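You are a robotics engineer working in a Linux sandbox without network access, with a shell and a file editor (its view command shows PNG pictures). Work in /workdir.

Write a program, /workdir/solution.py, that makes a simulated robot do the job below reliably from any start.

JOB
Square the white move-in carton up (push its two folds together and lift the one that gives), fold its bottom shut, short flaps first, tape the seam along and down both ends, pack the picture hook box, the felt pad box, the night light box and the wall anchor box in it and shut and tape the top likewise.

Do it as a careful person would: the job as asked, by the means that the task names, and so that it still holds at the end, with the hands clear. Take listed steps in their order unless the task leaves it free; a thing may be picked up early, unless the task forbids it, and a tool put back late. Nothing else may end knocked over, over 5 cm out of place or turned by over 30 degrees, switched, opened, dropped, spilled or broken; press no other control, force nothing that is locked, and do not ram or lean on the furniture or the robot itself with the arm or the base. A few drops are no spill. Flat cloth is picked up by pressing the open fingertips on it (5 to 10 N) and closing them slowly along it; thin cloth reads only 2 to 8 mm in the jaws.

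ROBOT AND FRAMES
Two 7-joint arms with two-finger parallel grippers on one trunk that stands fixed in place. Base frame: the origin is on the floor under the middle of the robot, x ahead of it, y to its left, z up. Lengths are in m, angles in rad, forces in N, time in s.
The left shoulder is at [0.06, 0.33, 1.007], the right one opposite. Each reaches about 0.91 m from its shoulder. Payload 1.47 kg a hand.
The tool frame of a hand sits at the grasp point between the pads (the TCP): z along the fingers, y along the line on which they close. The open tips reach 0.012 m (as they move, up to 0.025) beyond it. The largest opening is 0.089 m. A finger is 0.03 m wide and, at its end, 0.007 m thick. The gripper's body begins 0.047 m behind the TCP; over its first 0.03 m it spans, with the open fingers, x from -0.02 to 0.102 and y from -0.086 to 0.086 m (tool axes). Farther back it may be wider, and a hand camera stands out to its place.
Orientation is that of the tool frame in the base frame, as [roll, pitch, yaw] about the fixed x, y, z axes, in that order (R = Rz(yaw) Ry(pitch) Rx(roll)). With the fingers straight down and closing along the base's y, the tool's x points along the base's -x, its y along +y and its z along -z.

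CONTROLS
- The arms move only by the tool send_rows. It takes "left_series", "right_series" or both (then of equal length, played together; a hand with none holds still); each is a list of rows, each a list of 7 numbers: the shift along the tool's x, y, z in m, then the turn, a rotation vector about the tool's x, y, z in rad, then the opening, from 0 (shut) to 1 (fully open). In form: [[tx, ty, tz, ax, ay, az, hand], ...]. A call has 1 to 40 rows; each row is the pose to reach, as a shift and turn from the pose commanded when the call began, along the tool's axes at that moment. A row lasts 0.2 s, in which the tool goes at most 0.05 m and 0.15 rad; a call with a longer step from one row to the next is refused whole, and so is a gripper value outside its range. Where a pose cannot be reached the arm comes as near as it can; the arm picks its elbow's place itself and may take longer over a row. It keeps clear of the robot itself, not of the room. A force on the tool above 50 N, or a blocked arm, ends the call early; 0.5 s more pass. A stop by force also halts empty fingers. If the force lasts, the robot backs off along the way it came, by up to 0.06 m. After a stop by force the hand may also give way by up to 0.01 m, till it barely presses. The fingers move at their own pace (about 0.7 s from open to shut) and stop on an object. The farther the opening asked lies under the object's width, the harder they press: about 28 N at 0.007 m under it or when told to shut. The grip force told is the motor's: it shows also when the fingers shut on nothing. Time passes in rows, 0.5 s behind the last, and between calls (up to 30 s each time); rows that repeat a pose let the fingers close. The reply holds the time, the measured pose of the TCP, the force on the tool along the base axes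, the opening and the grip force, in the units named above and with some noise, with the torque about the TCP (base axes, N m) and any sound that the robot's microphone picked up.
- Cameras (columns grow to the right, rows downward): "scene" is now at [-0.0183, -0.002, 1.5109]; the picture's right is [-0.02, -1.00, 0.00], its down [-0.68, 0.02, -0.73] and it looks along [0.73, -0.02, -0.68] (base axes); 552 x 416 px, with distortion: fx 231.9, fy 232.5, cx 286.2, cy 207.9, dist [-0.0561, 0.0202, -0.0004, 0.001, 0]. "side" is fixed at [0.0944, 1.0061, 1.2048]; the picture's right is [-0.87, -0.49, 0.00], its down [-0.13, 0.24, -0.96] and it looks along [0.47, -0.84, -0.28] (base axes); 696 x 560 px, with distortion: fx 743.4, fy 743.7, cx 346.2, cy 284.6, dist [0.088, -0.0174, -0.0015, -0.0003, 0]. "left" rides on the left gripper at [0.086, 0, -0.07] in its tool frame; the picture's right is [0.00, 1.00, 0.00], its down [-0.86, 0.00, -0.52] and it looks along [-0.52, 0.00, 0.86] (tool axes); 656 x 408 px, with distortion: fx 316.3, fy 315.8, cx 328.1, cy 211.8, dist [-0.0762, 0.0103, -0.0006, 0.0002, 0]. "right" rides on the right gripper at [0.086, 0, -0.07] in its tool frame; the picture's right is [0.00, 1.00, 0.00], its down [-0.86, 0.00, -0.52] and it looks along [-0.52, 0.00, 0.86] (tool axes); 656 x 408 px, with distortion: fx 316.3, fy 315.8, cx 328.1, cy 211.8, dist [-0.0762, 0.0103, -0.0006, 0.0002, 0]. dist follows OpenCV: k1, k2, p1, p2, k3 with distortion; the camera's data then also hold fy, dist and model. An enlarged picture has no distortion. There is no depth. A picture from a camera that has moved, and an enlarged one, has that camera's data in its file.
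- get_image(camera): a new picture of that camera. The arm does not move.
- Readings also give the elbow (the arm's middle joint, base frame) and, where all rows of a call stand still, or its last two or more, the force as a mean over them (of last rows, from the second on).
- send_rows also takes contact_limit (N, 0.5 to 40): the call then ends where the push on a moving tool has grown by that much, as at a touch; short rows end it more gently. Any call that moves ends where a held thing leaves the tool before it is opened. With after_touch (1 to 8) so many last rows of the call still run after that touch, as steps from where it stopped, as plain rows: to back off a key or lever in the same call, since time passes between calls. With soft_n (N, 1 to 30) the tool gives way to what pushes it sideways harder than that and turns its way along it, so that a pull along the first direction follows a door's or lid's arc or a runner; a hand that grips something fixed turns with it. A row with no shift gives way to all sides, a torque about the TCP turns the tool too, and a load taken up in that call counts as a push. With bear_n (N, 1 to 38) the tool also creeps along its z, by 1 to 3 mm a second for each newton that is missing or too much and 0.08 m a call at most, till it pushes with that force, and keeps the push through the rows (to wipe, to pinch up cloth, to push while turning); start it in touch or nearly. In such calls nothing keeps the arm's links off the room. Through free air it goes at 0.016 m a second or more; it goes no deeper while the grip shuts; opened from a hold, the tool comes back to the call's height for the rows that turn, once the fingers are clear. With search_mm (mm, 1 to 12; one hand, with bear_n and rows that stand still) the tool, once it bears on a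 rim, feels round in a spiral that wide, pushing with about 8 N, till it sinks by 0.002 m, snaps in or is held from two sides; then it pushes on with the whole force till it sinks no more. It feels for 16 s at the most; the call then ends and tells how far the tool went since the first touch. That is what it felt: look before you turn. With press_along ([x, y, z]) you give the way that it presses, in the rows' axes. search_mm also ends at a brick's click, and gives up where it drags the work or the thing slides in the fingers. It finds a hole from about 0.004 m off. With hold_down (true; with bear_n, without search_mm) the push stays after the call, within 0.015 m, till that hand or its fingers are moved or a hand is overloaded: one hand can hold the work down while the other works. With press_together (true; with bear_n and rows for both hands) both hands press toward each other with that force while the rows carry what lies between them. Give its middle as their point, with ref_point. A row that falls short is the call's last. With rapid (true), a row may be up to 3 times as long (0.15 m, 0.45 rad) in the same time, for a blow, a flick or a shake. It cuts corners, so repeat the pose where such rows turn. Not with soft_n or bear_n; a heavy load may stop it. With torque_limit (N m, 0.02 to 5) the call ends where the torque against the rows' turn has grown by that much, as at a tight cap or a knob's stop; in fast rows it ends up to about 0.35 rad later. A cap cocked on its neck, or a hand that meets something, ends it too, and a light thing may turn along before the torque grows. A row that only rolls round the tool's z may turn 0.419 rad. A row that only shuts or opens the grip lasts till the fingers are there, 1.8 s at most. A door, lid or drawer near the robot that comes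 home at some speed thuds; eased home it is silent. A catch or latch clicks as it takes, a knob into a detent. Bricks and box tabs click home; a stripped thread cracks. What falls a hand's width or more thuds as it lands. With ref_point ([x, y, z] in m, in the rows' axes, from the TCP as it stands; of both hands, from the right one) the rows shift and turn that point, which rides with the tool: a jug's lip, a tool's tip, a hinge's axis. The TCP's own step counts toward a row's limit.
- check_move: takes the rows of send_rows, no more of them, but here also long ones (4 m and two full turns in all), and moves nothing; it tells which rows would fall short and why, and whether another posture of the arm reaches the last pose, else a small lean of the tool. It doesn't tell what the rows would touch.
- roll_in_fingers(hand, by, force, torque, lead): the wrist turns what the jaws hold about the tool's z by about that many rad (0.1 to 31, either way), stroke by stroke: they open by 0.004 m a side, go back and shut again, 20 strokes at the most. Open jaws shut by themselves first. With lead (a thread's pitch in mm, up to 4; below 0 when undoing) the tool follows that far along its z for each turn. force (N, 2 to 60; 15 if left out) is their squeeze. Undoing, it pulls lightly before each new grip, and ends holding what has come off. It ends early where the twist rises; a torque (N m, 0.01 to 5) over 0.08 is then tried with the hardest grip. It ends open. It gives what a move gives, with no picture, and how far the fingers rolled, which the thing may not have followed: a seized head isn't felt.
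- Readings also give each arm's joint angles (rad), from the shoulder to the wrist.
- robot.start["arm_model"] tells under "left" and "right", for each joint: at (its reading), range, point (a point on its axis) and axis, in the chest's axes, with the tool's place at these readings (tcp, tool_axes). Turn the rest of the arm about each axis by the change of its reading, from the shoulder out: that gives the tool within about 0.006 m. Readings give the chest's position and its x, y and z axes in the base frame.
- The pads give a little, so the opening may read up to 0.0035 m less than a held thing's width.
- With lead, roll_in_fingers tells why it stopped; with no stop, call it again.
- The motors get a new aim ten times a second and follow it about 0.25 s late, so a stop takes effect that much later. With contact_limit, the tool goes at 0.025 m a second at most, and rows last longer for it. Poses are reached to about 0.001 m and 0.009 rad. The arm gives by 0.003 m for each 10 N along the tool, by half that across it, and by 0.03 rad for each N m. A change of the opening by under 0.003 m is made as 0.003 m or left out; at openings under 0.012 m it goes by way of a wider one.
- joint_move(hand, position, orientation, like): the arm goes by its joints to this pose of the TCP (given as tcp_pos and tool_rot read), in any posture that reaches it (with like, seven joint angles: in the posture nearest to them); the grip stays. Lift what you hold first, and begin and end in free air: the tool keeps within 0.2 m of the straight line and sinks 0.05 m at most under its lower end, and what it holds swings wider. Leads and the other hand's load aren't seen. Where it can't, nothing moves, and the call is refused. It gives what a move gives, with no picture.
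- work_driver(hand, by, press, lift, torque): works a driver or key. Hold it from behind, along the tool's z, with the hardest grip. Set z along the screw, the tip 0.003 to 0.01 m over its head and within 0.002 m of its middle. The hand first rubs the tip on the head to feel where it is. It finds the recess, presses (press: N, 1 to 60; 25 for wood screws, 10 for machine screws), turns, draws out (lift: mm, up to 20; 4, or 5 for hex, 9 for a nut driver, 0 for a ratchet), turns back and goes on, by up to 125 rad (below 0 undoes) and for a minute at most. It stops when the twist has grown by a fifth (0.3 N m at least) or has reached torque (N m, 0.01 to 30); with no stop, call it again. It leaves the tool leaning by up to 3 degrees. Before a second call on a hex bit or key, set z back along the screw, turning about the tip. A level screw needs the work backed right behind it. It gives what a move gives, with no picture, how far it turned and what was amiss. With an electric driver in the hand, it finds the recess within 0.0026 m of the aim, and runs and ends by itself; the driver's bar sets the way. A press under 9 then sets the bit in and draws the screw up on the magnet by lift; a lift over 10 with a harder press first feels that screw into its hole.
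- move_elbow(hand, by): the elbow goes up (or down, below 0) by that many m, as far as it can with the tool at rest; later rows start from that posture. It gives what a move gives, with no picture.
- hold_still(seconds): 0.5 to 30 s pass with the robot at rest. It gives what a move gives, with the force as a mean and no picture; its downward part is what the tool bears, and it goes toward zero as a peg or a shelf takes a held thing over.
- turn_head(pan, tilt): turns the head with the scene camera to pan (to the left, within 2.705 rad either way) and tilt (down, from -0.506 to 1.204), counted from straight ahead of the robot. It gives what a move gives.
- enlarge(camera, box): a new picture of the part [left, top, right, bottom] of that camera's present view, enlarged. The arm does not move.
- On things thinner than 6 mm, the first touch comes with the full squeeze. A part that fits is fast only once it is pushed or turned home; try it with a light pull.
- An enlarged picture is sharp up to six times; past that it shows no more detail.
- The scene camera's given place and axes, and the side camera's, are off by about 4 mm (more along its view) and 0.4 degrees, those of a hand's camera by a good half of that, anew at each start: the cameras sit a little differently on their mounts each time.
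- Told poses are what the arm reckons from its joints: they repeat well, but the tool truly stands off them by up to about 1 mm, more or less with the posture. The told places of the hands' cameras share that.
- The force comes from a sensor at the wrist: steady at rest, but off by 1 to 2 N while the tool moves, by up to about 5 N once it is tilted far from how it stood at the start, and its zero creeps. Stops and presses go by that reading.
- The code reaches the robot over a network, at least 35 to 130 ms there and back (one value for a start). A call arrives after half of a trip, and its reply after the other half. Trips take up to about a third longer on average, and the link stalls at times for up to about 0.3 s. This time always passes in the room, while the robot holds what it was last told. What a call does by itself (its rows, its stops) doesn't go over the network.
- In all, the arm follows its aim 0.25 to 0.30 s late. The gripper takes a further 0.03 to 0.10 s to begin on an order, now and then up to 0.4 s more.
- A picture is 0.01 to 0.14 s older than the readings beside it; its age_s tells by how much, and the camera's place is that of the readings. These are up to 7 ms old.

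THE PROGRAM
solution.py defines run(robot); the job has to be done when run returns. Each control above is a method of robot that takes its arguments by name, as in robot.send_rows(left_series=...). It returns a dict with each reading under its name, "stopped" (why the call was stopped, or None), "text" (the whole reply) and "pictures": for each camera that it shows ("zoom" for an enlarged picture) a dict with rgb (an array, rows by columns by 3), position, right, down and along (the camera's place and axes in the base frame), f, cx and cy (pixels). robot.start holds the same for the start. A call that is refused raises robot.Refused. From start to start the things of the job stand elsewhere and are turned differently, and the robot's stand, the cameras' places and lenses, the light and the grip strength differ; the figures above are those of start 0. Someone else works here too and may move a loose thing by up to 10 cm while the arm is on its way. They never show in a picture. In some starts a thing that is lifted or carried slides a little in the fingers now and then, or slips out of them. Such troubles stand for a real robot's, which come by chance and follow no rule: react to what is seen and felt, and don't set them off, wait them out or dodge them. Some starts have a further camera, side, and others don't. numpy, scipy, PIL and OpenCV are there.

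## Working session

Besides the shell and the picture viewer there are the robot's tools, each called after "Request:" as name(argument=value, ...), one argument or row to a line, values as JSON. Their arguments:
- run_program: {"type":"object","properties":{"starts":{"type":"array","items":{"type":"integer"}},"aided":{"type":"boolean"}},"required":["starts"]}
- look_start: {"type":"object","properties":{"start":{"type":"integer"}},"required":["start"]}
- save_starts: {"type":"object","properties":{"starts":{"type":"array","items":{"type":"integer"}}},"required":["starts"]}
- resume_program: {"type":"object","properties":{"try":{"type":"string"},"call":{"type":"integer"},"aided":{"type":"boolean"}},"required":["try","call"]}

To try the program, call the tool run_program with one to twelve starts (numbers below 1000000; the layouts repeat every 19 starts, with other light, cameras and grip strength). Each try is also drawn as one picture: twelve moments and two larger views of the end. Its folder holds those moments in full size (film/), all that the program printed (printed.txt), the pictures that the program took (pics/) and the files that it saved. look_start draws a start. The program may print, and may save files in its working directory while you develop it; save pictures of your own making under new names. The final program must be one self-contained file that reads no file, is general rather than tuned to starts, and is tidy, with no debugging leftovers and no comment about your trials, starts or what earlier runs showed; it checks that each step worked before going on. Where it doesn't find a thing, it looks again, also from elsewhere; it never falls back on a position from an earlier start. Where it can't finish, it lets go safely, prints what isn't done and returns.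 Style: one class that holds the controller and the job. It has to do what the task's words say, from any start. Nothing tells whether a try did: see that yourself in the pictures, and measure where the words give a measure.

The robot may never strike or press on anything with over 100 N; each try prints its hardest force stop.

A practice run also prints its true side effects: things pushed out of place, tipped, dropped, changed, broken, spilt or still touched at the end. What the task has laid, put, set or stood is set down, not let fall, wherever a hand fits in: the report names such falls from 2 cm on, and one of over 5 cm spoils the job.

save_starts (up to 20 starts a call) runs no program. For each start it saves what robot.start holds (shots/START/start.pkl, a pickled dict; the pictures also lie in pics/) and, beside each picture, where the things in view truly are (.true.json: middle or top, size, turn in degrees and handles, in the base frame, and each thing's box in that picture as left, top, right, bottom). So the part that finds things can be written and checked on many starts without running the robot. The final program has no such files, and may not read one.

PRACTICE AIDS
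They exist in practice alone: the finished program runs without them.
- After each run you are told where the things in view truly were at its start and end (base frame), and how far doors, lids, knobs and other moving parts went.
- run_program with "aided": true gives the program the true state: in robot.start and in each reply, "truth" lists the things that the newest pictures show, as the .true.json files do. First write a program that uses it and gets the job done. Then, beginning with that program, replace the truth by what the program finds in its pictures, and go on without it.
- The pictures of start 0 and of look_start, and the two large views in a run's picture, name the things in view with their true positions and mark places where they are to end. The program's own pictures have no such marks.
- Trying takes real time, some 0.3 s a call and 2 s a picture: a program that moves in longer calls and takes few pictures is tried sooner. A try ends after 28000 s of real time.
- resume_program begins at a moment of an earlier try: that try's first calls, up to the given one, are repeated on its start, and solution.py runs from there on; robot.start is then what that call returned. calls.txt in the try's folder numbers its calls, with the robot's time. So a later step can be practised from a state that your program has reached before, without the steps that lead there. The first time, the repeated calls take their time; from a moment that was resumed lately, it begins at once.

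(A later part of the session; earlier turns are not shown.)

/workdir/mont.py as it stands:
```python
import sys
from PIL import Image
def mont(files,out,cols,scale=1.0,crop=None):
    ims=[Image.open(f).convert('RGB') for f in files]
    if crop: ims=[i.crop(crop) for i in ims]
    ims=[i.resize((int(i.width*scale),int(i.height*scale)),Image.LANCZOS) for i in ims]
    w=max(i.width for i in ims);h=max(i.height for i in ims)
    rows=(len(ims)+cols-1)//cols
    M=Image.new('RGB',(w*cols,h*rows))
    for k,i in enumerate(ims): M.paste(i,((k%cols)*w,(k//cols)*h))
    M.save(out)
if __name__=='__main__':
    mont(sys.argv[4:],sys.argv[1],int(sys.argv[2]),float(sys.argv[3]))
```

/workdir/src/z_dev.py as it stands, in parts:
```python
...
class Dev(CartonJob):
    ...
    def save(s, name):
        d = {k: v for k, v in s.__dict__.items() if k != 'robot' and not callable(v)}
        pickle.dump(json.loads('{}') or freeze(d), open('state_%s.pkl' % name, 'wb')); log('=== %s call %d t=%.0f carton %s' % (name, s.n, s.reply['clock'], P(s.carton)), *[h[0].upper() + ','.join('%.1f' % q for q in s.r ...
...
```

View /workdir/v/a.png

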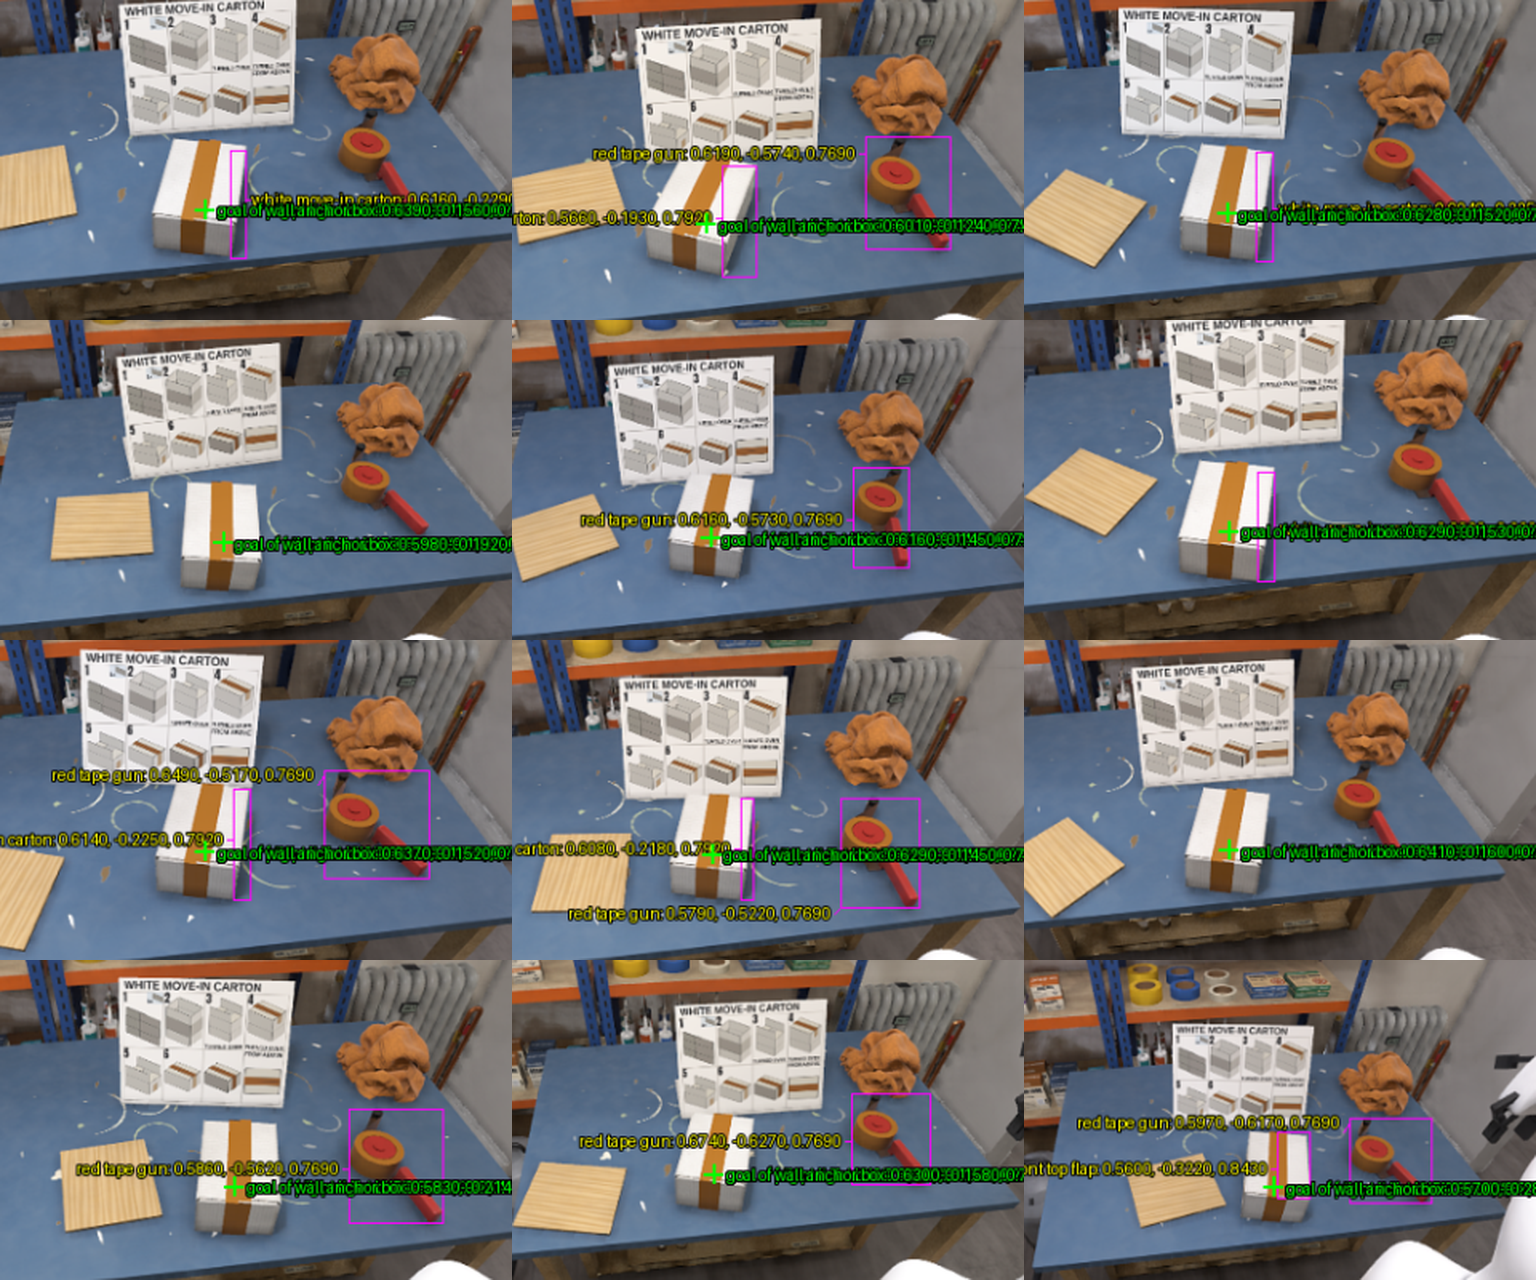

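Request:
run_program(
  starts=[126,127,128,129,130,131,132,133,134,135,136,137],
)

```text
start 126: the program ran to its end; ended at 891 s after 457 calls; force stops 0; side effects: none; picture: runs/093_start126/film.png
truly, at the start (base frame, m): white move-in carton middle [0.59, -0.28, 0.742], turned -90.0 degrees; picture hook box middle [0.62, 0.228, 0.766], turned -90.0 degrees; white move-in carton inside top [0.545, -0.28, 0.818], turned -90.0 degrees; felt pad box middle [0.62, 0.112, 0.763], turned -90.0 degrees; night light box middle [0.72, 0.228, 0.768], turned -90.0 degrees; wall anchor box middle [0.72, 0.112, 0.765], turned -90.0 degrees; white move-in carton left bottom flap middle [0.505, -0.245, 0.748], turned to 0.0 degrees (shut 90.0, open 0.0); white move-in carton front bottom flap middle [0.501, -0.28, 0.742], turned to 0.0 degrees (shut 90.0, open 0.0); white move-in carton back bottom flap middle [0.501, -0.43, 0.751], turned to 0.0 degrees (shut 90.0, open 0.0); white move-in carton left wall middle [0.59, -0.245, 0.748], turned to 2.0 degrees (shut 90.0, open 0.0); white move-in carton right bottom flap middle [0.505, -0.465, 0.744], turned to -0.0 degrees (shut 90.0, open 0.0); spares board middle [0.67, 0.17, 0.744], turned -90.0 degrees; white move-in carton back wall middle [0.59, -0.43, 0.751], turned to 178.0 degrees (shut 90.0, open 0.0); white move-in carton right wall middle [0.59, -0.465, 0.744], turned to 2.0 degrees (shut 90.0, open 0.0); white move-in carton left top flap middle [0.675, -0.245, 0.748], turned to 0.0 degrees (shut 90.0, open 0.0); white move-in carton front top flap middle [0.679, -0.28, 0.742], turned to 0.0 degrees (shut 90.0, open 0.0)
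truly, at the end (base frame, m): white move-in carton middle [0.578, -0.208, 0.792], turned 155.0 degrees; picture hook box middle [0.646, -0.175, 0.764], turned -115.0 degrees; white move-in carton inside top [0.61, -0.138, 0.748], turned 155.0 degrees; felt pad box middle [0.585, -0.145, 0.76], turned -114.0 degrees; night light box middle [0.65, -0.174, 0.8], turned -115.0 degrees; wall anchor box middle [0.587, -0.146, 0.79], turned -115.0 degrees; red tape gun middle [0.614, -0.625, 0.769], turned 1.0 degrees
truly, parts that move: white move-in carton left bottom flap turns from 90 (shut) to 0 (open) degrees: 0 at the start, 0 to 155.4 on the way, 89.7 at the end; white move-in carton front bottom flap turns from 90 (shut) to 0 (open) degrees: 0 at the start, -0.3 to 90.4 on the way, 90 at the end; white move-in carton back bottom flap turns from 90 (shut) to 0 (open) degrees: 0 at the start, -1.5 to 90.4 on the way, 90 at the end; white move-in carton left wall turns from 90 (shut) to 0 (open) degrees: 2 at the start, 2 to 135 on the way, 87.8 at the end; white move-in carton right bottom flap turns from 90 (shut) to 0 (open) degrees: -0 at the start, -0 to 150.8 on the way, 89.7 at the end; white move-in carton back wall turns from 90 (shut) to 0 (open) degrees: 178 at the start, 45 to 178 on the way, 92.2 at the end; white move-in carton right wall turns from 90 (shut) to 0 (open) degrees: 2 at the start, 2 to 135 on the way, 87.8 at the end; white move-in carton left top flap turns from 90 (shut) to 0 (open) degrees: 0 at the start, 0 to 104.7 on the way, 90 at the end
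The carton is packed and taped.

start 127: the program ran to its end; ended at 915 s after 467 calls; force stops 0; side effects: none; picture: runs/093_start127/film.png
truly, at the start (base frame, m): white move-in carton middle [0.6, -0.183, 0.742], turned -91.0 degrees; picture hook box middle [0.696, 0.106, 0.766], turned 179.0 degrees; white move-in carton inside top [0.556, -0.183, 0.818], turned -91.0 degrees; felt pad box middle [0.58, 0.109, 0.763], turned 179.0 degrees; night light box middle [0.694, 0.006, 0.768], turned 179.0 degrees; wall anchor box middle [0.578, 0.009, 0.765], turned 179.0 degrees; white move-in carton back bottom flap middle [0.51, -0.332, 0.751], turned to 0.0 degrees (shut 90.0, open 0.0); white move-in carton back wall middle [0.598, -0.333, 0.751], turned to 178.0 degrees (shut 90.0, open 0.0); white move-in carton front bottom flap middle [0.512, -0.182, 0.742], turned to 0.0 degrees (shut 90.0, open 0.0); white move-in carton left bottom flap middle [0.516, -0.147, 0.748], turned to 0.0 degrees (shut 90.0, open 0.0); white move-in carton left wall middle [0.601, -0.148, 0.748], turned to 2.0 degrees (shut 90.0, open 0.0); spares board middle [0.637, 0.058, 0.744], turned 179.0 degrees; white move-in carton back top flap middle [0.687, -0.334, 0.751], turned to 0.0 degrees (shut 90.0, open 0.0); white move-in carton front top flap middle [0.689, -0.184, 0.742], turned to 0.0 degrees (shut 90.0, open 0.0); white move-in carton left top flap middle [0.686, -0.149, 0.748], turned to 0.0 degrees (shut 90.0, open 0.0); red tape gun middle [0.697, -0.53, 0.769], turned 21.0 degrees
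truly, at the end (base frame, m): white move-in carton middle [0.583, -0.283, 0.792], turned 167.0 degrees; picture hook box middle [0.642, -0.24, 0.764], turned 79.0 degrees; white move-in carton inside top [0.6, -0.208, 0.748], turned 167.0 degrees; felt pad box middle [0.577, -0.225, 0.759], turned 78.0 degrees; night light box middle [0.646, -0.241, 0.8], turned 78.0 degrees; wall anchor box middle [0.576, -0.228, 0.79], turned 78.0 degrees
truly, parts that move: white move-in carton back bottom flap turns from 90 (shut) to 0 (open) degrees: 0 at the start, -1.5 to 90.4 on the way, 90 at the end; white move-in carton back wall turns from 90 (shut) to 0 (open) degrees: 178 at the start, 45 to 178 on the way, 92.4 at the end; white move-in carton front bottom flap turns from 90 (shut) to 0 (open) degrees: 0 at the start, -0.3 to 90.4 on the way, 90 at the end; white move-in carton left bottom flap turns from 90 (shut) to 0 (open) degrees: 0 at the start, 0 to 153.9 on the way, 89.7 at the end; white move-in carton left wall turns from 90 (shut) to 0 (open) degrees: 2 at the start, 2 to 135 on the way, 87.6 at the end; white move-in carton back top flap turns from 90 (shut) to 0 (open) degrees: 0 at the start, -58.8 to 90.8 on the way, 90.3 at the end; white move-in carton front top flap turns from 90 (shut) to 0 (open) degrees: 0 at the start, -109.2 to 90.3 on the way, 90.2 at the end; white move-in carton left top flap turns from 90 (shut) to 0 (open) degrees: 0 at the start, 0 to 104.7 on the way, 90 at the end
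The carton is packed and taped.

start 128: the program ran to its end; ended at 953 s after 485 calls; force stops 0; side effects: none; picture: runs/093_start128/film.png
truly, at the start (base frame, m): white move-in carton middle [0.596, -0.222, 0.742], turned -68.0 degrees; picture hook box middle [0.61, 0.174, 0.766], turned -134.0 degrees; white move-in carton inside top [0.555, -0.238, 0.818], turned -68.0 degrees; felt pad box middle [0.53, 0.09, 0.763], turned -134.0 degrees; night light box middle [0.682, 0.105, 0.768], turned -134.0 degrees; wall anchor box middle [0.602, 0.021, 0.765], turned -134.0 degrees; white move-in carton left bottom flap middle [0.504, -0.221, 0.748], turned to 0.0 degrees (shut 90.0, open 0.0); white move-in carton front bottom flap middle [0.514, -0.255, 0.742], turned to 0.0 degrees (shut 90.0, open 0.0); spares board middle [0.606, 0.097, 0.744], turned -134.0 degrees; white move-in carton left wall middle [0.583, -0.189, 0.748], turned to 2.0 degrees (shut 90.0, open 0.0); white move-in carton back bottom flap middle [0.569, -0.394, 0.751], turned to 0.0 degrees (shut 90.0, open 0.0); white move-in carton right bottom flap middle [0.586, -0.425, 0.744], turned to -0.0 degrees (shut 90.0, open 0.0); white move-in carton back wall middle [0.652, -0.361, 0.751], turned to 178.0 degrees (shut 90.0, open 0.0); white move-in carton left top flap middle [0.662, -0.158, 0.748], turned to 0.0 degrees (shut 90.0, open 0.0); white move-in carton front top flap middle [0.679, -0.189, 0.742], turned to 0.0 degrees (shut 90.0, open 0.0)
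truly, at the end (base frame, m): white move-in carton middle [0.575, -0.277, 0.792], turned 167.0 degrees; picture hook box middle [0.634, -0.232, 0.764], turned 77.0 degrees; white move-in carton inside top [0.592, -0.202, 0.748], turned 167.0 degrees; felt pad box middle [0.562, -0.216, 0.76], turned -102.0 degrees; night light box middle [0.639, -0.235, 0.8], turned 78.0 degrees; wall anchor box middle [0.569, -0.219, 0.79], turned -102.0 degrees; red tape gun middle [0.596, -0.555, 0.769], turned -2.0 degrees
truly, parts that move: white move-in carton left bottom flap turns from 90 (shut) to 0 (open) degrees: 0 at the start, 0 to 155.8 on the way, 89.7 at the end; white move-in carton front bottom flap turns from 90 (shut) to 0 (open) degrees: 0 at the start, 0 to 90.4 on the way, 90 at the end; white move-in carton left wall turns from 90 (shut) to 0 (open) degrees: 2 at the start, 2 to 135 on the way, 87.6 at the end; white move-in carton back bottom flap turns from 90 (shut) to 0 (open) degrees: 0 at the start, -1.5 to 90.4 on the way, 90 at the end; white move-in carton right bottom flap turns from 90 (shut) to 0 (open) degrees: -0 at the start, -0 to 150.6 on the way, 89.7 at the end; white move-in carton back wall turns from 90 (shut) to 0 (open) degrees: 178 at the start, 45 to 178 on the way, 92.4 at the end; white move-in carton left top flap turns from 90 (shut) to 0 (open) degrees: 0 at the start, 0 to 104.8 on the way, 90 at the end; white move-in carton front top flap turns from 90 (shut) to 0 (open) degrees: 0 at the start, -109 to 90.3 on the way, 90.2 at the end
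The carton is packed and taped.

start 129: the program ran to its end; ended at 955 s after 489 calls; force stops 0; side effects: none; picture: runs/093_start129/film.png
truly, at the start (base frame, m): white move-in carton middle [0.709, -0.347, 0.742], turned 90.0 degrees; picture hook box middle [0.682, 0.032, 0.766], turned 79.0 degrees; white move-in carton inside top [0.754, -0.347, 0.818], turned 90.0 degrees; felt pad box middle [0.704, 0.145, 0.763], turned 79.0 degrees; night light box middle [0.584, 0.05, 0.768], turned 79.0 degrees; wall anchor box middle [0.606, 0.164, 0.765], turned 79.0 degrees; spares board middle [0.644, 0.098, 0.744], turned 79.0 degrees; white move-in carton back top flap middle [0.62, -0.197, 0.751], turned to 0.0 degrees (shut 90.0, open 0.0); white move-in carton right top flap middle [0.624, -0.162, 0.744], turned to -0.0 degrees (shut 90.0, open 0.0); white move-in carton front top flap middle [0.62, -0.347, 0.742], turned to 0.0 degrees (shut 90.0, open 0.0); white move-in carton left top flap middle [0.624, -0.382, 0.748], turned to 0.0 degrees (shut 90.0, open 0.0); white move-in carton right wall middle [0.709, -0.162, 0.744], turned to 2.0 degrees (shut 90.0, open 0.0)
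truly, at the end (base frame, m): white move-in carton middle [0.652, -0.087, 0.792], turned -17.0 degrees; picture hook box middle [0.678, -0.194, 0.764], turned 74.0 degrees; white move-in carton inside top [0.631, -0.161, 0.748], turned -17.0 degrees; felt pad box middle [0.611, -0.174, 0.76], turned 74.0 degrees; night light box middle [0.679, -0.195, 0.8], turned 74.0 degrees; wall anchor box middle [0.612, -0.176, 0.79], turned 74.0 degrees
truly, parts that move: white move-in carton back top flap turns from 90 (shut) to 0 (open) degrees: 0 at the start, -108.3 to 90.3 on the way, 90.2 at the end; white move-in carton right top flap turns from 90 (shut) to 0 (open) degrees: -0 at the start, -0 to 104.8 on the way, 89.9 at the end; white move-in carton front top flap turns from 90 (shut) to 0 (open) degrees: 0 at the start, -58.7 to 90.9 on the way, 90.2 at the end; white move-in carton left top flap turns from 90 (shut) to 0 (open) degrees: 0 at the start, 0 to 112.7 on the way, 89.9 at the end; white move-in carton right wall turns from 90 (shut) to 0 (open) degrees: 2 at the start, 2 to 135 on the way, 87.9 at the end; white move-in carton back wall turns from 90 (shut) to 0 (open) degrees: 178 at the start, 45 to 178 on the way, 92.1 at the end; white move-in carton left wall turns from 90 (shut) to 0 (open) degrees: 2 at the start, 2 to 135 on the way, 87.9 at the end; white move-in carton back bottom flap turns from 90 (shut) to 0 (open) degrees: 0 at the start, -0.2 to 90.5 on the way, 90 at the end
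The carton is packed and taped.

start 130: the program ran to its end; ended at 879 s after 441 calls; force stops 0; side effects: none; picture: runs/093_start130/film.png
truly, at the start (base frame, m): white move-in carton middle [0.625, -0.072, 0.742], turned -79.0 degrees; picture hook box middle [0.588, 0.306, 0.766], turned -56.0 degrees; white move-in carton inside top [0.581, -0.08, 0.818], turned -79.0 degrees; felt pad box middle [0.653, 0.21, 0.763], turned -56.0 degrees; night light box middle [0.67, 0.362, 0.768], turned -56.0 degrees; wall anchor box middle [0.736, 0.267, 0.765], turned -56.0 degrees; white move-in carton left bottom flap middle [0.535, -0.054, 0.748], turned to 0.0 degrees (shut 90.0, open 0.0); white move-in carton front bottom flap middle [0.538, -0.089, 0.742], turned to 0.0 degrees (shut 90.0, open 0.0); white move-in carton back bottom flap middle [0.566, -0.236, 0.751], turned to 0.0 degrees (shut 90.0, open 0.0); white move-in carton left wall middle [0.619, -0.038, 0.748], turned to 2.0 degrees (shut 90.0, open 0.0); white move-in carton right bottom flap middle [0.577, -0.27, 0.744], turned to -0.0 degrees (shut 90.0, open 0.0); white move-in carton back wall middle [0.654, -0.219, 0.751], turned to 178.0 degrees (shut 90.0, open 0.0); white move-in carton right wall middle [0.66, -0.254, 0.744], turned to 2.0 degrees (shut 90.0, open 0.0); white move-in carton left top flap middle [0.702, -0.022, 0.748], turned to 0.0 degrees (shut 90.0, open 0.0); white move-in carton front top flap middle [0.713, -0.055, 0.742], turned to 0.0 degrees (shut 90.0, open 0.0); white move-in carton back top flap middle [0.741, -0.202, 0.751], turned to 0.0 degrees (shut 90.0, open 0.0)
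truly, at the end (base frame, m): white move-in carton middle [0.618, -0.23, 0.792], turned 162.0 degrees; picture hook box middle [0.681, -0.187, 0.764], turned -107.0 degrees; white move-in carton inside top [0.641, -0.157, 0.748], turned 162.0 degrees; felt pad box middle [0.613, -0.169, 0.76], turned -107.0 degrees; night light box middle [0.686, -0.193, 0.8], turned -107.0 degrees; wall anchor box middle [0.617, -0.17, 0.79], turned -107.0 degrees
truly, parts that move: white move-in carton left bottom flap turns from 90 (shut) to 0 (open) degrees: 0 at the start, 0 to 155.6 on the way, 89.7 at the end; white move-in carton front bottom flap turns from 90 (shut) to 0 (open) degrees: 0 at the start, -0.2 to 90.5 on the way, 90 at the end; white move-in carton back bottom flap turns from 90 (shut) to 0 (open) degrees: 0 at the start, -0.3 to 90.4 on the way, 90 at the end; white move-in carton left wall turns from 90 (shut) to 0 (open) degrees: 2 at the start, 2 to 135 on the way, 88.5 at the end; white move-in carton right bottom flap turns from 90 (shut) to 0 (open) degrees: -0 at the start, -0 to 150.9 on the way, 89.7 at the end; white move-in carton back wall turns from 90 (shut) to 0 (open) degrees: 178 at the start, 45 to 178 on the way, 91.5 at the end; white move-in carton right wall turns from 90 (shut) to 0 (open) degrees: 2 at the start, 2 to 135 on the way, 88.5 at the end; white move-in carton left top flap turns from 90 (shut) to 0 (open) degrees: 0 at the start, 0 to 104.6 on the way, 90 at the end
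The carton is packed and taped.

start 131: the program ran to its end; ended at 903 s after 462 calls; force stops 0; side effects: none; picture: runs/093_start131/film.png
truly, at the start (base frame, m): white move-in carton middle [0.552, -0.172, 0.742], turned -69.0 degrees; picture hook box middle [0.616, 0.187, 0.766], turned 106.0 degrees; white move-in carton inside top [0.511, -0.188, 0.818], turned -69.0 degrees; felt pad box middle [0.584, 0.299, 0.763], turned 106.0 degrees; night light box middle [0.52, 0.16, 0.768], turned 106.0 degrees; wall anchor box middle [0.488, 0.271, 0.765], turned 106.0 degrees; white move-in carton back wall middle [0.605, -0.313, 0.751], turned to 178.0 degrees (shut 90.0, open 0.0); white move-in carton back bottom flap middle [0.522, -0.344, 0.751], turned to 0.0 degrees (shut 90.0, open 0.0); white move-in carton back top flap middle [0.688, -0.281, 0.751], turned to 0.0 degrees (shut 90.0, open 0.0); white move-in carton front bottom flap middle [0.469, -0.204, 0.742], turned to 0.0 degrees (shut 90.0, open 0.0); spares board middle [0.552, 0.229, 0.744], turned 106.0 degrees; white move-in carton left wall middle [0.54, -0.14, 0.748], turned to 2.0 degrees (shut 90.0, open 0.0); white move-in carton left bottom flap middle [0.46, -0.17, 0.748], turned to 0.0 degrees (shut 90.0, open 0.0); white move-in carton front top flap middle [0.635, -0.141, 0.742], turned to 0.0 degrees (shut 90.0, open 0.0); red tape gun middle [0.602, -0.532, 0.769], turned 19.0 degrees; white move-in carton left top flap middle [0.619, -0.11, 0.748], turned to 0.0 degrees (shut 90.0, open 0.0)
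truly, at the end (base frame, m): white move-in carton middle [0.59, -0.19, 0.792], turned 164.0 degrees; picture hook box middle [0.65, -0.148, 0.764], turned 75.0 degrees; white move-in carton inside top [0.611, -0.116, 0.748], turned 164.0 degrees; felt pad box middle [0.585, -0.13, 0.76], turned 75.0 degrees; night light box middle [0.659, -0.15, 0.8], turned 74.0 degrees; wall anchor box middle [0.589, -0.131, 0.79], turned 75.0 degrees; red tape gun middle [0.601, -0.532, 0.769], turned 20.0 degrees
truly, parts that move: white move-in carton back wall turns from 90 (shut) to 0 (open) degrees: 178 at the start, 45 to 178 on the way, 92.1 at the end; white move-in carton back bottom flap turns from 90 (shut) to 0 (open) degrees: 0 at the start, -1.5 to 90.4 on the way, 90 at the end; white move-in carton back top flap turns from 90 (shut) to 0 (open) degrees: 0 at the start, -58.8 to 90.8 on the way, 90.2 at the end; white move-in carton front bottom flap turns from 90 (shut) to 0 (open) degrees: 0 at the start, -0.1 to 90.4 on the way, 90 at the end; white move-in carton left wall turns from 90 (shut) to 0 (open) degrees: 2 at the start, 2 to 135 on the way, 87.9 at the end; white move-in carton left bottom flap turns from 90 (shut) to 0 (open) degrees: 0 at the start, 0 to 154.6 on the way, 89.7 at the end; white move-in carton front top flap turns from 90 (shut) to 0 (open) degrees: 0 at the start, -108.4 to 90.3 on the way, 90.2 at the end; white move-in carton left top flap turns from 90 (shut) to 0 (open) degrees: 0 at the start, 0 to 104.7 on the way, 89.9 at the end
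The carton is packed and taped.

start 132: the program ran to its end; ended at 884 s after 450 calls; force stops 0; side effects: none; picture: runs/093_start132/film.png
truly, at the start (base frame, m): white move-in carton middle [0.668, -0.175, 0.742], turned -83.0 degrees; picture hook box middle [0.608, 0.135, 0.766], turned -51.0 degrees; white move-in carton inside top [0.624, -0.18, 0.818], turned -83.0 degrees; felt pad box middle [0.681, 0.045, 0.763], turned -51.0 degrees; night light box middle [0.686, 0.198, 0.768], turned -51.0 degrees; wall anchor box middle [0.759, 0.108, 0.765], turned -51.0 degrees; white move-in carton left bottom flap middle [0.58, -0.15, 0.748], turned to 0.0 degrees (shut 90.0, open 0.0); white move-in carton front bottom flap middle [0.58, -0.186, 0.742], turned to 0.0 degrees (shut 90.0, open 0.0); white move-in carton back bottom flap middle [0.599, -0.334, 0.751], turned to 0.0 degrees (shut 90.0, open 0.0); white move-in carton left wall middle [0.664, -0.14, 0.748], turned to 2.0 degrees (shut 90.0, open 0.0); spares board middle [0.684, 0.121, 0.744], turned -51.0 degrees; white move-in carton right bottom flap middle [0.608, -0.369, 0.744], turned to -0.0 degrees (shut 90.0, open 0.0); white move-in carton back wall middle [0.687, -0.323, 0.751], turned to 178.0 degrees (shut 90.0, open 0.0); white move-in carton right wall middle [0.692, -0.358, 0.744], turned to 2.0 degrees (shut 90.0, open 0.0); white move-in carton left top flap middle [0.748, -0.129, 0.748], turned to 0.0 degrees (shut 90.0, open 0.0); white move-in carton front top flap middle [0.757, -0.163, 0.742], turned to 0.0 degrees (shut 90.0, open 0.0)
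truly, at the end (base frame, m): white move-in carton middle [0.611, -0.24, 0.792], turned 164.0 degrees; picture hook box middle [0.673, -0.2, 0.764], turned -106.0 degrees; white move-in carton inside top [0.632, -0.167, 0.748], turned 164.0 degrees; felt pad box middle [0.608, -0.18, 0.76], turned -106.0 degrees; night light box middle [0.676, -0.2, 0.8], turned -106.0 degrees; wall anchor box middle [0.611, -0.181, 0.79], turned -106.0 degrees
truly, parts that move: white move-in carton left bottom flap turns from 90 (shut) to 0 (open) degrees: 0 at the start, 0 to 154.6 on the way, 89.7 at the end; white move-in carton front bottom flap turns from 90 (shut) to 0 (open) degrees: 0 at the start, 0 to 90.5 on the way, 90 at the end; white move-in carton back bottom flap turns from 90 (shut) to 0 (open) degrees: 0 at the start, -1.5 to 90.4 on the way, 90 at the end; white move-in carton left wall turns from 90 (shut) to 0 (open) degrees: 2 at the start, 2 to 135 on the way, 88.5 at the end; white move-in carton right bottom flap turns from 90 (shut) to 0 (open) degrees: -0 at the start, -0 to 152.2 on the way, 89.7 at the end; white move-in carton back wall turns from 90 (shut) to 0 (open) degrees: 178 at the start, 45 to 178 on the way, 91.5 at the end; white move-in carton right wall turns from 90 (shut) to 0 (open) degrees: 2 at the start, 2 to 135 on the way, 88.5 at the end; white move-in carton left top flap turns from 90 (shut) to 0 (open) degrees: 0 at the start, 0 to 104.7 on the way, 90 at the end
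The carton is packed and taped.

start 133: the program ran to its end; ended at 930 s after 473 calls; force stops 0; side effects: none; picture: runs/093_start133/film.png
truly, at the start (base frame, m): white move-in carton middle [0.69, -0.23, 0.742], turned -90.0 degrees; picture hook box middle [0.805, 0.281, 0.766], turned -172.0 degrees; white move-in carton inside top [0.645, -0.23, 0.818], turned -90.0 degrees; felt pad box middle [0.69, 0.264, 0.763], turned -172.0 degrees; night light box middle [0.82, 0.182, 0.768], turned -172.0 degrees; wall anchor box middle [0.705, 0.165, 0.765], turned -172.0 degrees; white move-in carton left bottom flap middle [0.605, -0.195, 0.748], turned to 0.0 degrees (shut 90.0, open 0.0); white move-in carton front bottom flap middle [0.601, -0.23, 0.742], turned to 0.0 degrees (shut 90.0, open 0.0); white move-in carton left wall middle [0.69, -0.195, 0.748], turned to 2.0 degrees (shut 90.0, open 0.0); white move-in carton back bottom flap middle [0.601, -0.38, 0.751], turned to 0.0 degrees (shut 90.0, open 0.0); white move-in carton right bottom flap middle [0.605, -0.415, 0.744], turned to -0.0 degrees (shut 90.0, open 0.0)
truly, at the end (base frame, m): white move-in carton middle [0.613, -0.229, 0.792], turned 163.0 degrees; picture hook box middle [0.676, -0.185, 0.764], turned 74.0 degrees; white move-in carton inside top [0.635, -0.155, 0.748], turned 163.0 degrees; felt pad box middle [0.61, -0.169, 0.76], turned 73.0 degrees; night light box middle [0.676, -0.194, 0.8], turned 73.0 degrees; wall anchor box middle [0.61, -0.171, 0.79], turned 74.0 degrees
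truly, parts that move: white move-in carton left bottom flap turns from 90 (shut) to 0 (open) degrees: 0 at the start, 0 to 158.8 on the way, 89.7 at the end; white move-in carton front bottom flap turns from 90 (shut) to 0 (open) degrees: 0 at the start, -1.5 to 90.5 on the way, 90 at the end; white move-in carton left wall turns from 90 (shut) to 0 (open) degrees: 2 at the start, 2 to 135 on the way, 88.1 at the end; white move-in carton back bottom flap turns from 90 (shut) to 0 (open) degrees: 0 at the start, -1.5 to 90.4 on the way, 90 at the end; white move-in carton right bottom flap turns from 90 (shut) to 0 (open) degrees: -0 at the start, -0 to 148.2 on the way, 89.7 at the end; white move-in carton back wall turns from 90 (shut) to 0 (open) degrees: 178 at the start, 45 to 178 on the way, 91.9 at the end; white move-in carton back top flap turns from 90 (shut) to 0 (open) degrees: 0 at the start, -58.7 to 90.9 on the way, 90.3 at the end; white move-in carton front top flap turns from 90 (shut) to 0 (open) degrees: 0 at the start, -108.7 to 90.3 on the way, 90.2 at the end
The carton is packed and taped.

start 134: the program ran to its end; ended at 842 s after 403 calls; force stops 0; side effects: none; picture: runs/093_start134/film.png
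truly, at the start (base frame, m): picture hook box middle [0.652, 0.213, 0.766], turned -79.0 degrees; white move-in carton inside top [0.545, -0.23, 0.818], turned -90.0 degrees; felt pad box middle [0.674, 0.099, 0.763], turned -79.0 degrees; night light box middle [0.75, 0.233, 0.768], turned -79.0 degrees; wall anchor box middle [0.772, 0.119, 0.765], turned -79.0 degrees; white move-in carton back bottom flap middle [0.501, -0.38, 0.751], turned to 0.0 degrees (shut 90.0, open 0.0); white move-in carton right bottom flap middle [0.505, -0.415, 0.744], turned to -0.0 degrees (shut 90.0, open 0.0); white move-in carton front bottom flap middle [0.501, -0.23, 0.742], turned to 0.0 degrees (shut 90.0, open 0.0); white move-in carton back wall middle [0.59, -0.38, 0.751], turned to 178.0 degrees (shut 90.0, open 0.0); white move-in carton left bottom flap middle [0.505, -0.195, 0.748], turned to 0.0 degrees (shut 90.0, open 0.0); white move-in carton right wall middle [0.59, -0.415, 0.744], turned to 2.0 degrees (shut 90.0, open 0.0); white move-in carton left wall middle [0.59, -0.195, 0.748], turned to 2.0 degrees (shut 90.0, open 0.0); white move-in carton back top flap middle [0.679, -0.38, 0.751], turned to 0.0 degrees (shut 90.0, open 0.0); white move-in carton right top flap middle [0.675, -0.415, 0.744], turned to -0.0 degrees (shut 90.0, open 0.0); white move-in carton front top flap middle [0.679, -0.23, 0.742], turned to 0.0 degrees (shut 90.0, open 0.0); white move-in carton left top flap middle [0.675, -0.195, 0.748], turned to 0.0 degrees (shut 90.0, open 0.0)
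truly, at the end (base frame, m): white move-in carton middle [0.557, -0.186, 0.866], turned -23.0 degrees; picture hook box middle [0.652, 0.213, 0.766], turned -79.0 degrees; white move-in carton inside top [0.587, -0.115, 0.911], turned -23.0 degrees; felt pad box middle [0.674, 0.099, 0.763], turned -79.0 degrees; night light box middle [0.75, 0.233, 0.768], turned -79.0 degrees; wall anchor box middle [0.772, 0.119, 0.765], turned -79.0 degrees; red tape gun middle [0.621, -0.578, 0.769], turned 0.0 degrees
truly, parts that move: white move-in carton back bottom flap turns from 90 (shut) to 0 (open) degrees: 0 at the start, -1.5 to 90.4 on the way, 53.3 at the end; white move-in carton right bottom flap turns from 90 (shut) to 0 (open) degrees: -0 at the start, -0 to 151.1 on the way, 91.2 at the end; white move-in carton front bottom flap turns from 90 (shut) to 0 (open) degrees: 0 at the start, -0.2 to 90.4 on the way, 53.3 at the end; white move-in carton back wall turns from 90 (shut) to 0 (open) degrees: 178 at the start, 45 to 178 on the way, 92.6 at the end; white move-in carton left bottom flap turns from 90 (shut) to 0 (open) degrees: 0 at the start, 0 to 154.8 on the way, 93.6 at the end; white move-in carton right wall turns from 90 (shut) to 0 (open) degrees: 2 at the start, 2 to 135 on the way, 87.4 at the end; white move-in carton left wall turns from 90 (shut) to 0 (open) degrees: 2 at the start, 2 to 135 on the way, 87.4 at the end; white move-in carton back top flap turns from 90 (shut) to 0 (open) degrees: 0 at the start, -1.6 to 5 on the way, 1.3 at the end
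Trouble: the tape gun hangs askew in the hand
Trouble: the tape gun hangs askew in the hand
Trouble: the tape gun hangs askew in the hand
Trouble: the tape gun hangs askew in the hand
Trouble: the tape gun hangs askew in the hand
Trouble: the tape gun hangs askew in the hand
Not done: shutting and taping the bottom; turning the carton upright; packing the picture hook box; packing the felt pad box; packing the night light box; packing the wall anchor box; shutting and taping the top; putting the tape gun back.

start 135: the program ran to its end; ended at 904 s after 465 calls; force stops 0; side effects: none; picture: runs/093_start135/film.png
truly, at the start (base frame, m): picture hook box middle [0.672, 0.096, 0.766], turned 56.0 degrees; white move-in carton inside top [0.644, -0.146, 0.818], turned -96.0 degrees; felt pad box middle [0.738, 0.192, 0.763], turned 56.0 degrees; night light box middle [0.59, 0.153, 0.768], turned 56.0 degrees; wall anchor box middle [0.655, 0.248, 0.765], turned 56.0 degrees; white move-in carton back bottom flap middle [0.583, -0.29, 0.751], turned to 0.0 degrees (shut 90.0, open 0.0); spares board middle [0.664, 0.172, 0.744], turned 56.0 degrees; white move-in carton right bottom flap middle [0.583, -0.325, 0.744], turned to -0.0 degrees (shut 90.0, open 0.0); white move-in carton front bottom flap middle [0.6, -0.141, 0.742], turned to 0.0 degrees (shut 90.0, open 0.0); white move-in carton left bottom flap middle [0.608, -0.106, 0.748], turned to 0.0 degrees (shut 90.0, open 0.0); white move-in carton back wall middle [0.671, -0.3, 0.751], turned to 178.0 degrees (shut 90.0, open 0.0); white move-in carton right wall middle [0.667, -0.335, 0.744], turned to 2.0 degrees (shut 90.0, open 0.0); white move-in carton left wall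 middle [0.692, -0.116, 0.748], turned to 2.0 degrees (shut 90.0, open 0.0)
truly, at the end (base frame, m): white move-in carton middle [0.612, -0.226, 0.792], turned 163.0 degrees; picture hook box middle [0.675, -0.183, 0.764], turned 74.0 degrees; white move-in carton inside top [0.634, -0.152, 0.748], turned 163.0 degrees; felt pad box middle [0.607, -0.166, 0.76], turned -106.0 degrees; night light box middle [0.68, -0.186, 0.8], turned 73.0 degrees; wall anchor box middle [0.611, -0.165, 0.79], turned -106.0 degrees
truly, parts that move: white move-in carton back bottom flap turns from 90 (shut) to 0 (open) degrees: 0 at the start, -1.5 to 90.4 on the way, 90 at the end; white move-in carton right bottom flap turns from 90 (shut) to 0 (open) degrees: -0 at the start, -0 to 149.2 on the way, 89.7 at the end; white move-in carton front bottom flap turns from 90 (shut) to 0 (open) degrees: 0 at the start, -1 to 90.4 on the way, 90 at the end; white move-in carton left bottom flap turns from 90 (shut) to 0 (open) degrees: 0 at the start, 0 to 158.5 on the way, 89.7 at the end; white move-in carton back wall turns from 90 (shut) to 0 (open) degrees: 178 at the start, 45 to 178 on the way, 91.8 at the end; white move-in carton right wall turns from 90 (shut) to 0 (open) degrees: 2 at the start, 2 to 135 on the way, 88.2 at the end; white move-in carton left wall turns from 90 (shut) to 0 (open) degrees: 2 at the start, 2 to 135 on the way, 88.2 at the end; white move-in carton back top flap turns from 90 (shut) to 0 (open) degrees: 0 at the start, -59.3 to 91 on the way, 90.3 at the end
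The carton is packed and taped.

start 136: the program ran to its end; ended at 1018 s after 504 calls; force stops 0; side effects: none; picture: runs/093_start136/film.png
truly, at the start (base frame, m): picture hook box middle [0.651, 0.128, 0.766], turned -91.0 degrees; white move-in carton inside top [0.553, -0.322, 0.818], turned -79.0 degrees; felt pad box middle [0.649, 0.012, 0.763], turned -91.0 degrees; night light box middle [0.751, 0.125, 0.768], turned -91.0 degrees; wall anchor box middle [0.749, 0.009, 0.765], turned -91.0 degrees; white move-in carton left bottom flap middle [0.507, -0.295, 0.748], turned to 0.0 degrees (shut 90.0, open 0.0); white move-in carton front bottom flap middle [0.509, -0.33, 0.742], turned to 0.0 degrees (shut 90.0, open 0.0); white move-in carton left wall middle [0.59, -0.279, 0.748], turned to 2.0 degrees (shut 90.0, open 0.0); white move-in carton back bottom flap middle [0.538, -0.477, 0.751], turned to 0.0 degrees (shut 90.0, open 0.0); white move-in carton right bottom flap middle [0.548, -0.511, 0.744], turned to -0.0 degrees (shut 90.0, open 0.0)
truly, at the end (base frame, m): white move-in carton middle [0.584, -0.262, 0.792], turned 169.0 degrees; picture hook box middle [0.645, -0.215, 0.764], turned -101.0 degrees; white move-in carton inside top [0.599, -0.187, 0.748], turned 169.0 degrees; felt pad box middle [0.577, -0.201, 0.759], turned -101.0 degrees; night light box middle [0.651, -0.217, 0.8], turned -101.0 degrees; wall anchor box middle [0.581, -0.202, 0.79], turned 79.0 degrees
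truly, parts that move: white move-in carton left bottom flap turns from 90 (shut) to 0 (open) degrees: 0 at the start, 0 to 151.2 on the way, 89.7 at the end; white move-in carton front bottom flap turns from 90 (shut) to 0 (open) degrees: 0 at the start, -0.7 to 90.4 on the way, 90 at the end; white move-in carton left wall turns from 90 (shut) to 0 (open) degrees: 2 at the start, 2 to 135 on the way, 87.6 at the end; white move-in carton back bottom flap turns from 90 (shut) to 0 (open) degrees: 0 at the start, -1.5 to 90.5 on the way, 90 at the end; white move-in carton right bottom flap turns from 90 (shut) to 0 (open) degrees: -0 at the start, -0 to 159.6 on the way, 89.7 at the end; white move-in carton back wall turns from 90 (shut) to 0 (open) degrees: 178 at the start, 45 to 178 on the way, 92.4 at the end; white move-in carton right wall turns from 90 (shut) to 0 (open) degrees: 2 at the start, 2 to 135 on the way, 87.6 at the end; white move-in carton back top flap turns from 90 (shut) to 0 (open) degrees: 0 at the start, -59 to 90.6 on the way, 90.2 at the end
The carton is packed and taped.

start 137: the program ran to its end; ended at 1025 s after 518 calls; force stops 0; side effects: none; picture: runs/093_start137/film.png
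truly, at the start (base frame, m): white move-in carton middle [0.628, -0.256, 0.742], turned -120.0 degrees; picture hook box middle [0.729, 0.182, 0.766], turned 109.0 degrees; white move-in carton inside top [0.59, -0.234, 0.818], turned -120.0 degrees; felt pad box middle [0.691, 0.292, 0.763], turned 109.0 degrees; night light box middle [0.635, 0.149, 0.768], turned 109.0 degrees; wall anchor box middle [0.596, 0.258, 0.765], turned 109.0 degrees; white move-in carton back bottom flap middle [0.476, -0.342, 0.751], turned to 0.0 degrees (shut 90.0, open 0.0); white move-in carton front bottom flap middle [0.552, -0.212, 0.742], turned to 0.0 degrees (shut 90.0, open 0.0); white move-in carton left bottom flap middle [0.573, -0.183, 0.748], turned to 0.0 degrees (shut 90.0, open 0.0); white move-in carton right bottom flap middle [0.462, -0.374, 0.744], turned to -0.0 degrees (shut 90.0, open 0.0); white move-in carton back wall middle [0.553, -0.386, 0.751], turned to 178.0 degrees (shut 90.0, open 0.0); white move-in carton left wall middle [0.646, -0.226, 0.748], turned to 2.0 degrees (shut 90.0, open 0.0); spares board middle [0.663, 0.22, 0.744], turned 109.0 degrees; white move-in carton back top flap middle [0.63, -0.431, 0.751], turned to 0.0 degrees (shut 90.0, open 0.0); white move-in carton left top flap middle [0.72, -0.269, 0.748], turned to 0.0 degrees (shut 90.0, open 0.0); white move-in carton front top flap middle [0.705, -0.301, 0.742], turned to 0.0 degrees (shut 90.0, open 0.0)
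truly, at the end (base frame, m): white move-in carton middle [0.592, -0.227, 0.792], turned 162.0 degrees; picture hook box middle [0.655, -0.184, 0.764], turned 72.0 degrees; white move-in carton inside top [0.615, -0.154, 0.748], turned 162.0 degrees; felt pad box middle [0.587, -0.164, 0.76], turned 73.0 degrees; night light box middle [0.663, -0.187, 0.8], turned 72.0 degrees; wall anchor box middle [0.591, -0.166, 0.79], turned 73.0 degrees; red tape gun middle [0.611, -0.571, 0.769], turned -14.0 degrees
truly, parts that move: white move-in carton back bottom flap turns from 90 (shut) to 0 (open) degrees: 0 at the start, -1.5 to 90.4 on the way, 90 at the end; white move-in carton front bottom flap turns from 90 (shut) to 0 (open) degrees: 0 at the start, -0.7 to 90.5 on the way, 90 at the end; white move-in carton left bottom flap turns from 90 (shut) to 0 (open) degrees: 0 at the start, 0 to 157 on the way, 89.7 at the end; white move-in carton right bottom flap turns from 90 (shut) to 0 (open) degrees: -0 at the start, -0 to 151.4 on the way, 89.7 at the end; white move-in carton back wall turns from 90 (shut) to 0 (open) degrees: 178 at the start, 45 to 178 on the way, 92.1 at the end; white move-in carton left wall turns from 90 (shut) to 0 (open) degrees: 2 at the start, 2 to 135 on the way, 87.9 at the end; white move-in carton back top flap turns from 90 (shut) to 0 (open) degrees: 0 at the start, -58.8 to 90.8 on the way, 90.3 at the end; white move-in carton left top flap turns from 90 (shut) to 0 (open) degrees: 0 at the start, 0 to 104.8 on the way, 90 at the end
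Trouble: the tape gun has slipped in the right hand
The carton is packed and taped.
```

```bash
cd /workdir; ls runs/093_start134/pics/*right.png | tr '\n' ' '; echo; grep -n get_image runs/093_start134/calls.txt | tail -30 | tr '\n' ';'
```

```text
runs/093_start134/pics/000_right.png runs/093_start134/pics/011_right.png runs/093_start134/pics/168_right.png runs/093_start134/pics/173_right.png runs/093_start134/pics/177_right.png runs/093_start134/pics/223_right.png runs/093_start134/pics/227_right.png runs/093_start134/pics/232_right.png runs/093_start134/pics/275_right.png runs/093_start134/pics/279_right.png runs/093_start134/pics/283_right.png runs/093_start134/pics/327_right.png runs/093_start134/pics/331_right.png runs/093_start134/pics/336_right.png runs/093_start134/pics/378_right.png runs/093_start134/pics/382_right.png runs/093_start134/pics/386_right.png runs/093_start134/pics/429_right.png runs/093_start134/pics/434_right.png runs/093_start134/pics/440_right.png 
5:5 11.3 s get_image;9:9 15.5 s get_image;14:14 19.9 s get_image;137:137 298.7 s get_image;141:141 306.2 s get_image;145:145 315.4 s get_image;186:186 398.6 s get_image;190:190 405.5 s get_image;194:194 414.8 s get_image;234:234 495.4 s get_image;238:238 502.1 s get_image;242:242 511.3 s get_image;283:283 592.4 s get_image;287:287 599.3 s get_image;291:291 608.5 s get_image;331:331 688.9 s get_image;335:335 695.8 s get_image;339:339 705.0 s get_image;380:380 787.9 s get_image;384:384 794.8 s get_image;390:390 806.1 s get_image;
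```

```bash
cd /workdir && p=runs/093_start134/pics; python3 mont.py v/a.png 3 0.7 $p/168_right.png $p/173_right.png $p/177_right.png $p/227_right.png $p/232_right.png $p/283_right.png $p/336_right.png $p/386_right.png $p/440_right.png; mkdir -p keep && cp -r runs/093_start134/pics keep/p134
```

```text
(no output)
```

View /workdir/v/a.png

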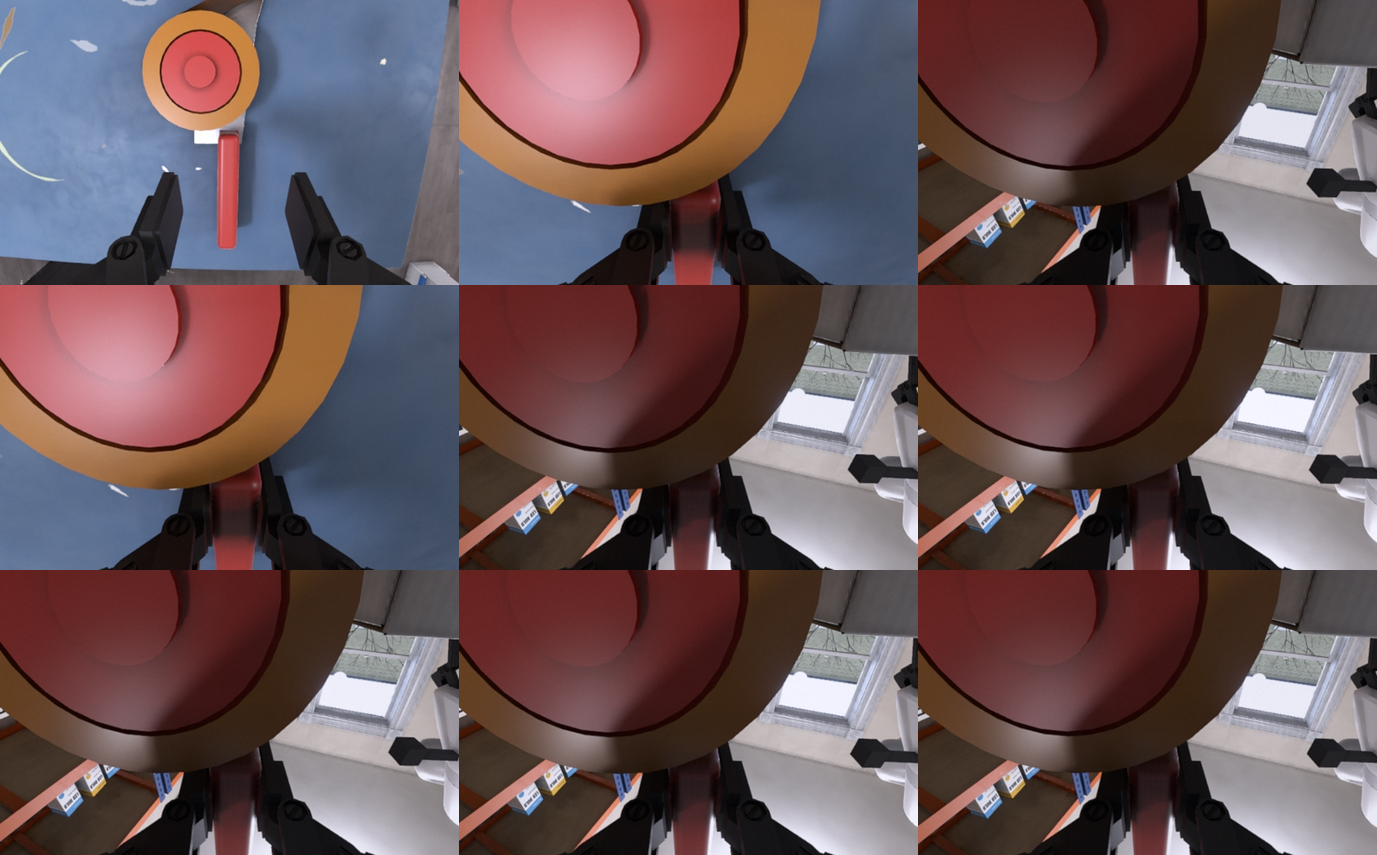

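```bash
cd /workdir && for s in 126 127 128 129 130 131 132 133 135 136 137; do mkdir -p keep/p$s; cp runs/093_start$s/pics/*_right.* keep/p$s/; done; cat keep/p134/177_right.json | head -c 900; echo; python3 - <<'EOF'
import cv2, numpy as np
from PIL import Image
out=[]
for n in ('173','177','440'):
    rgb=np.array(Image.open(f'keep/p134/{n}_right.png').convert('RGB'))
    r,g,b=cv2.split(cv2.blur(np.float32(rgb),(5,5)))
    red=np.uint8((r-b>12)&(g-b<0.27*(r-b))); red=cv2.morphologyEx(red,cv2.MORPH_OPEN,np.ones((9,9),np.uint8))
    L=np.log(np.dstack([r,g,b])+8)
    a=np.clip(128+(L[...,1]-L[...,2])*250,0,255); c=np.clip((L[...,0]-L[...,1])*250,0,255)
    out.append(np.hstack([np.dstack([red*255]*3),np.dstack([a]*3),np.dstack([c]*3)]).astype(np.uint8))
Image.fromarray(np.vstack(out)).resize((1378,857)).save('v/a.png')
EOF
```

```text
{"position": [0.6806, -0.3624, 0.9002], "right": [-0.9255, 0.3788, -0.0043], "down": [-0.1984, -0.4751, 0.8573], "along": [0.3226, 0.7943, 0.5149], "f": 316.3, "cx": 328.1, "cy": 211.8, "fy": 315.8, "dist": [-0.0762, 0.0103, -0.0006, 0.0002, 0], "model": "radial", "age_s": 0.088}
```

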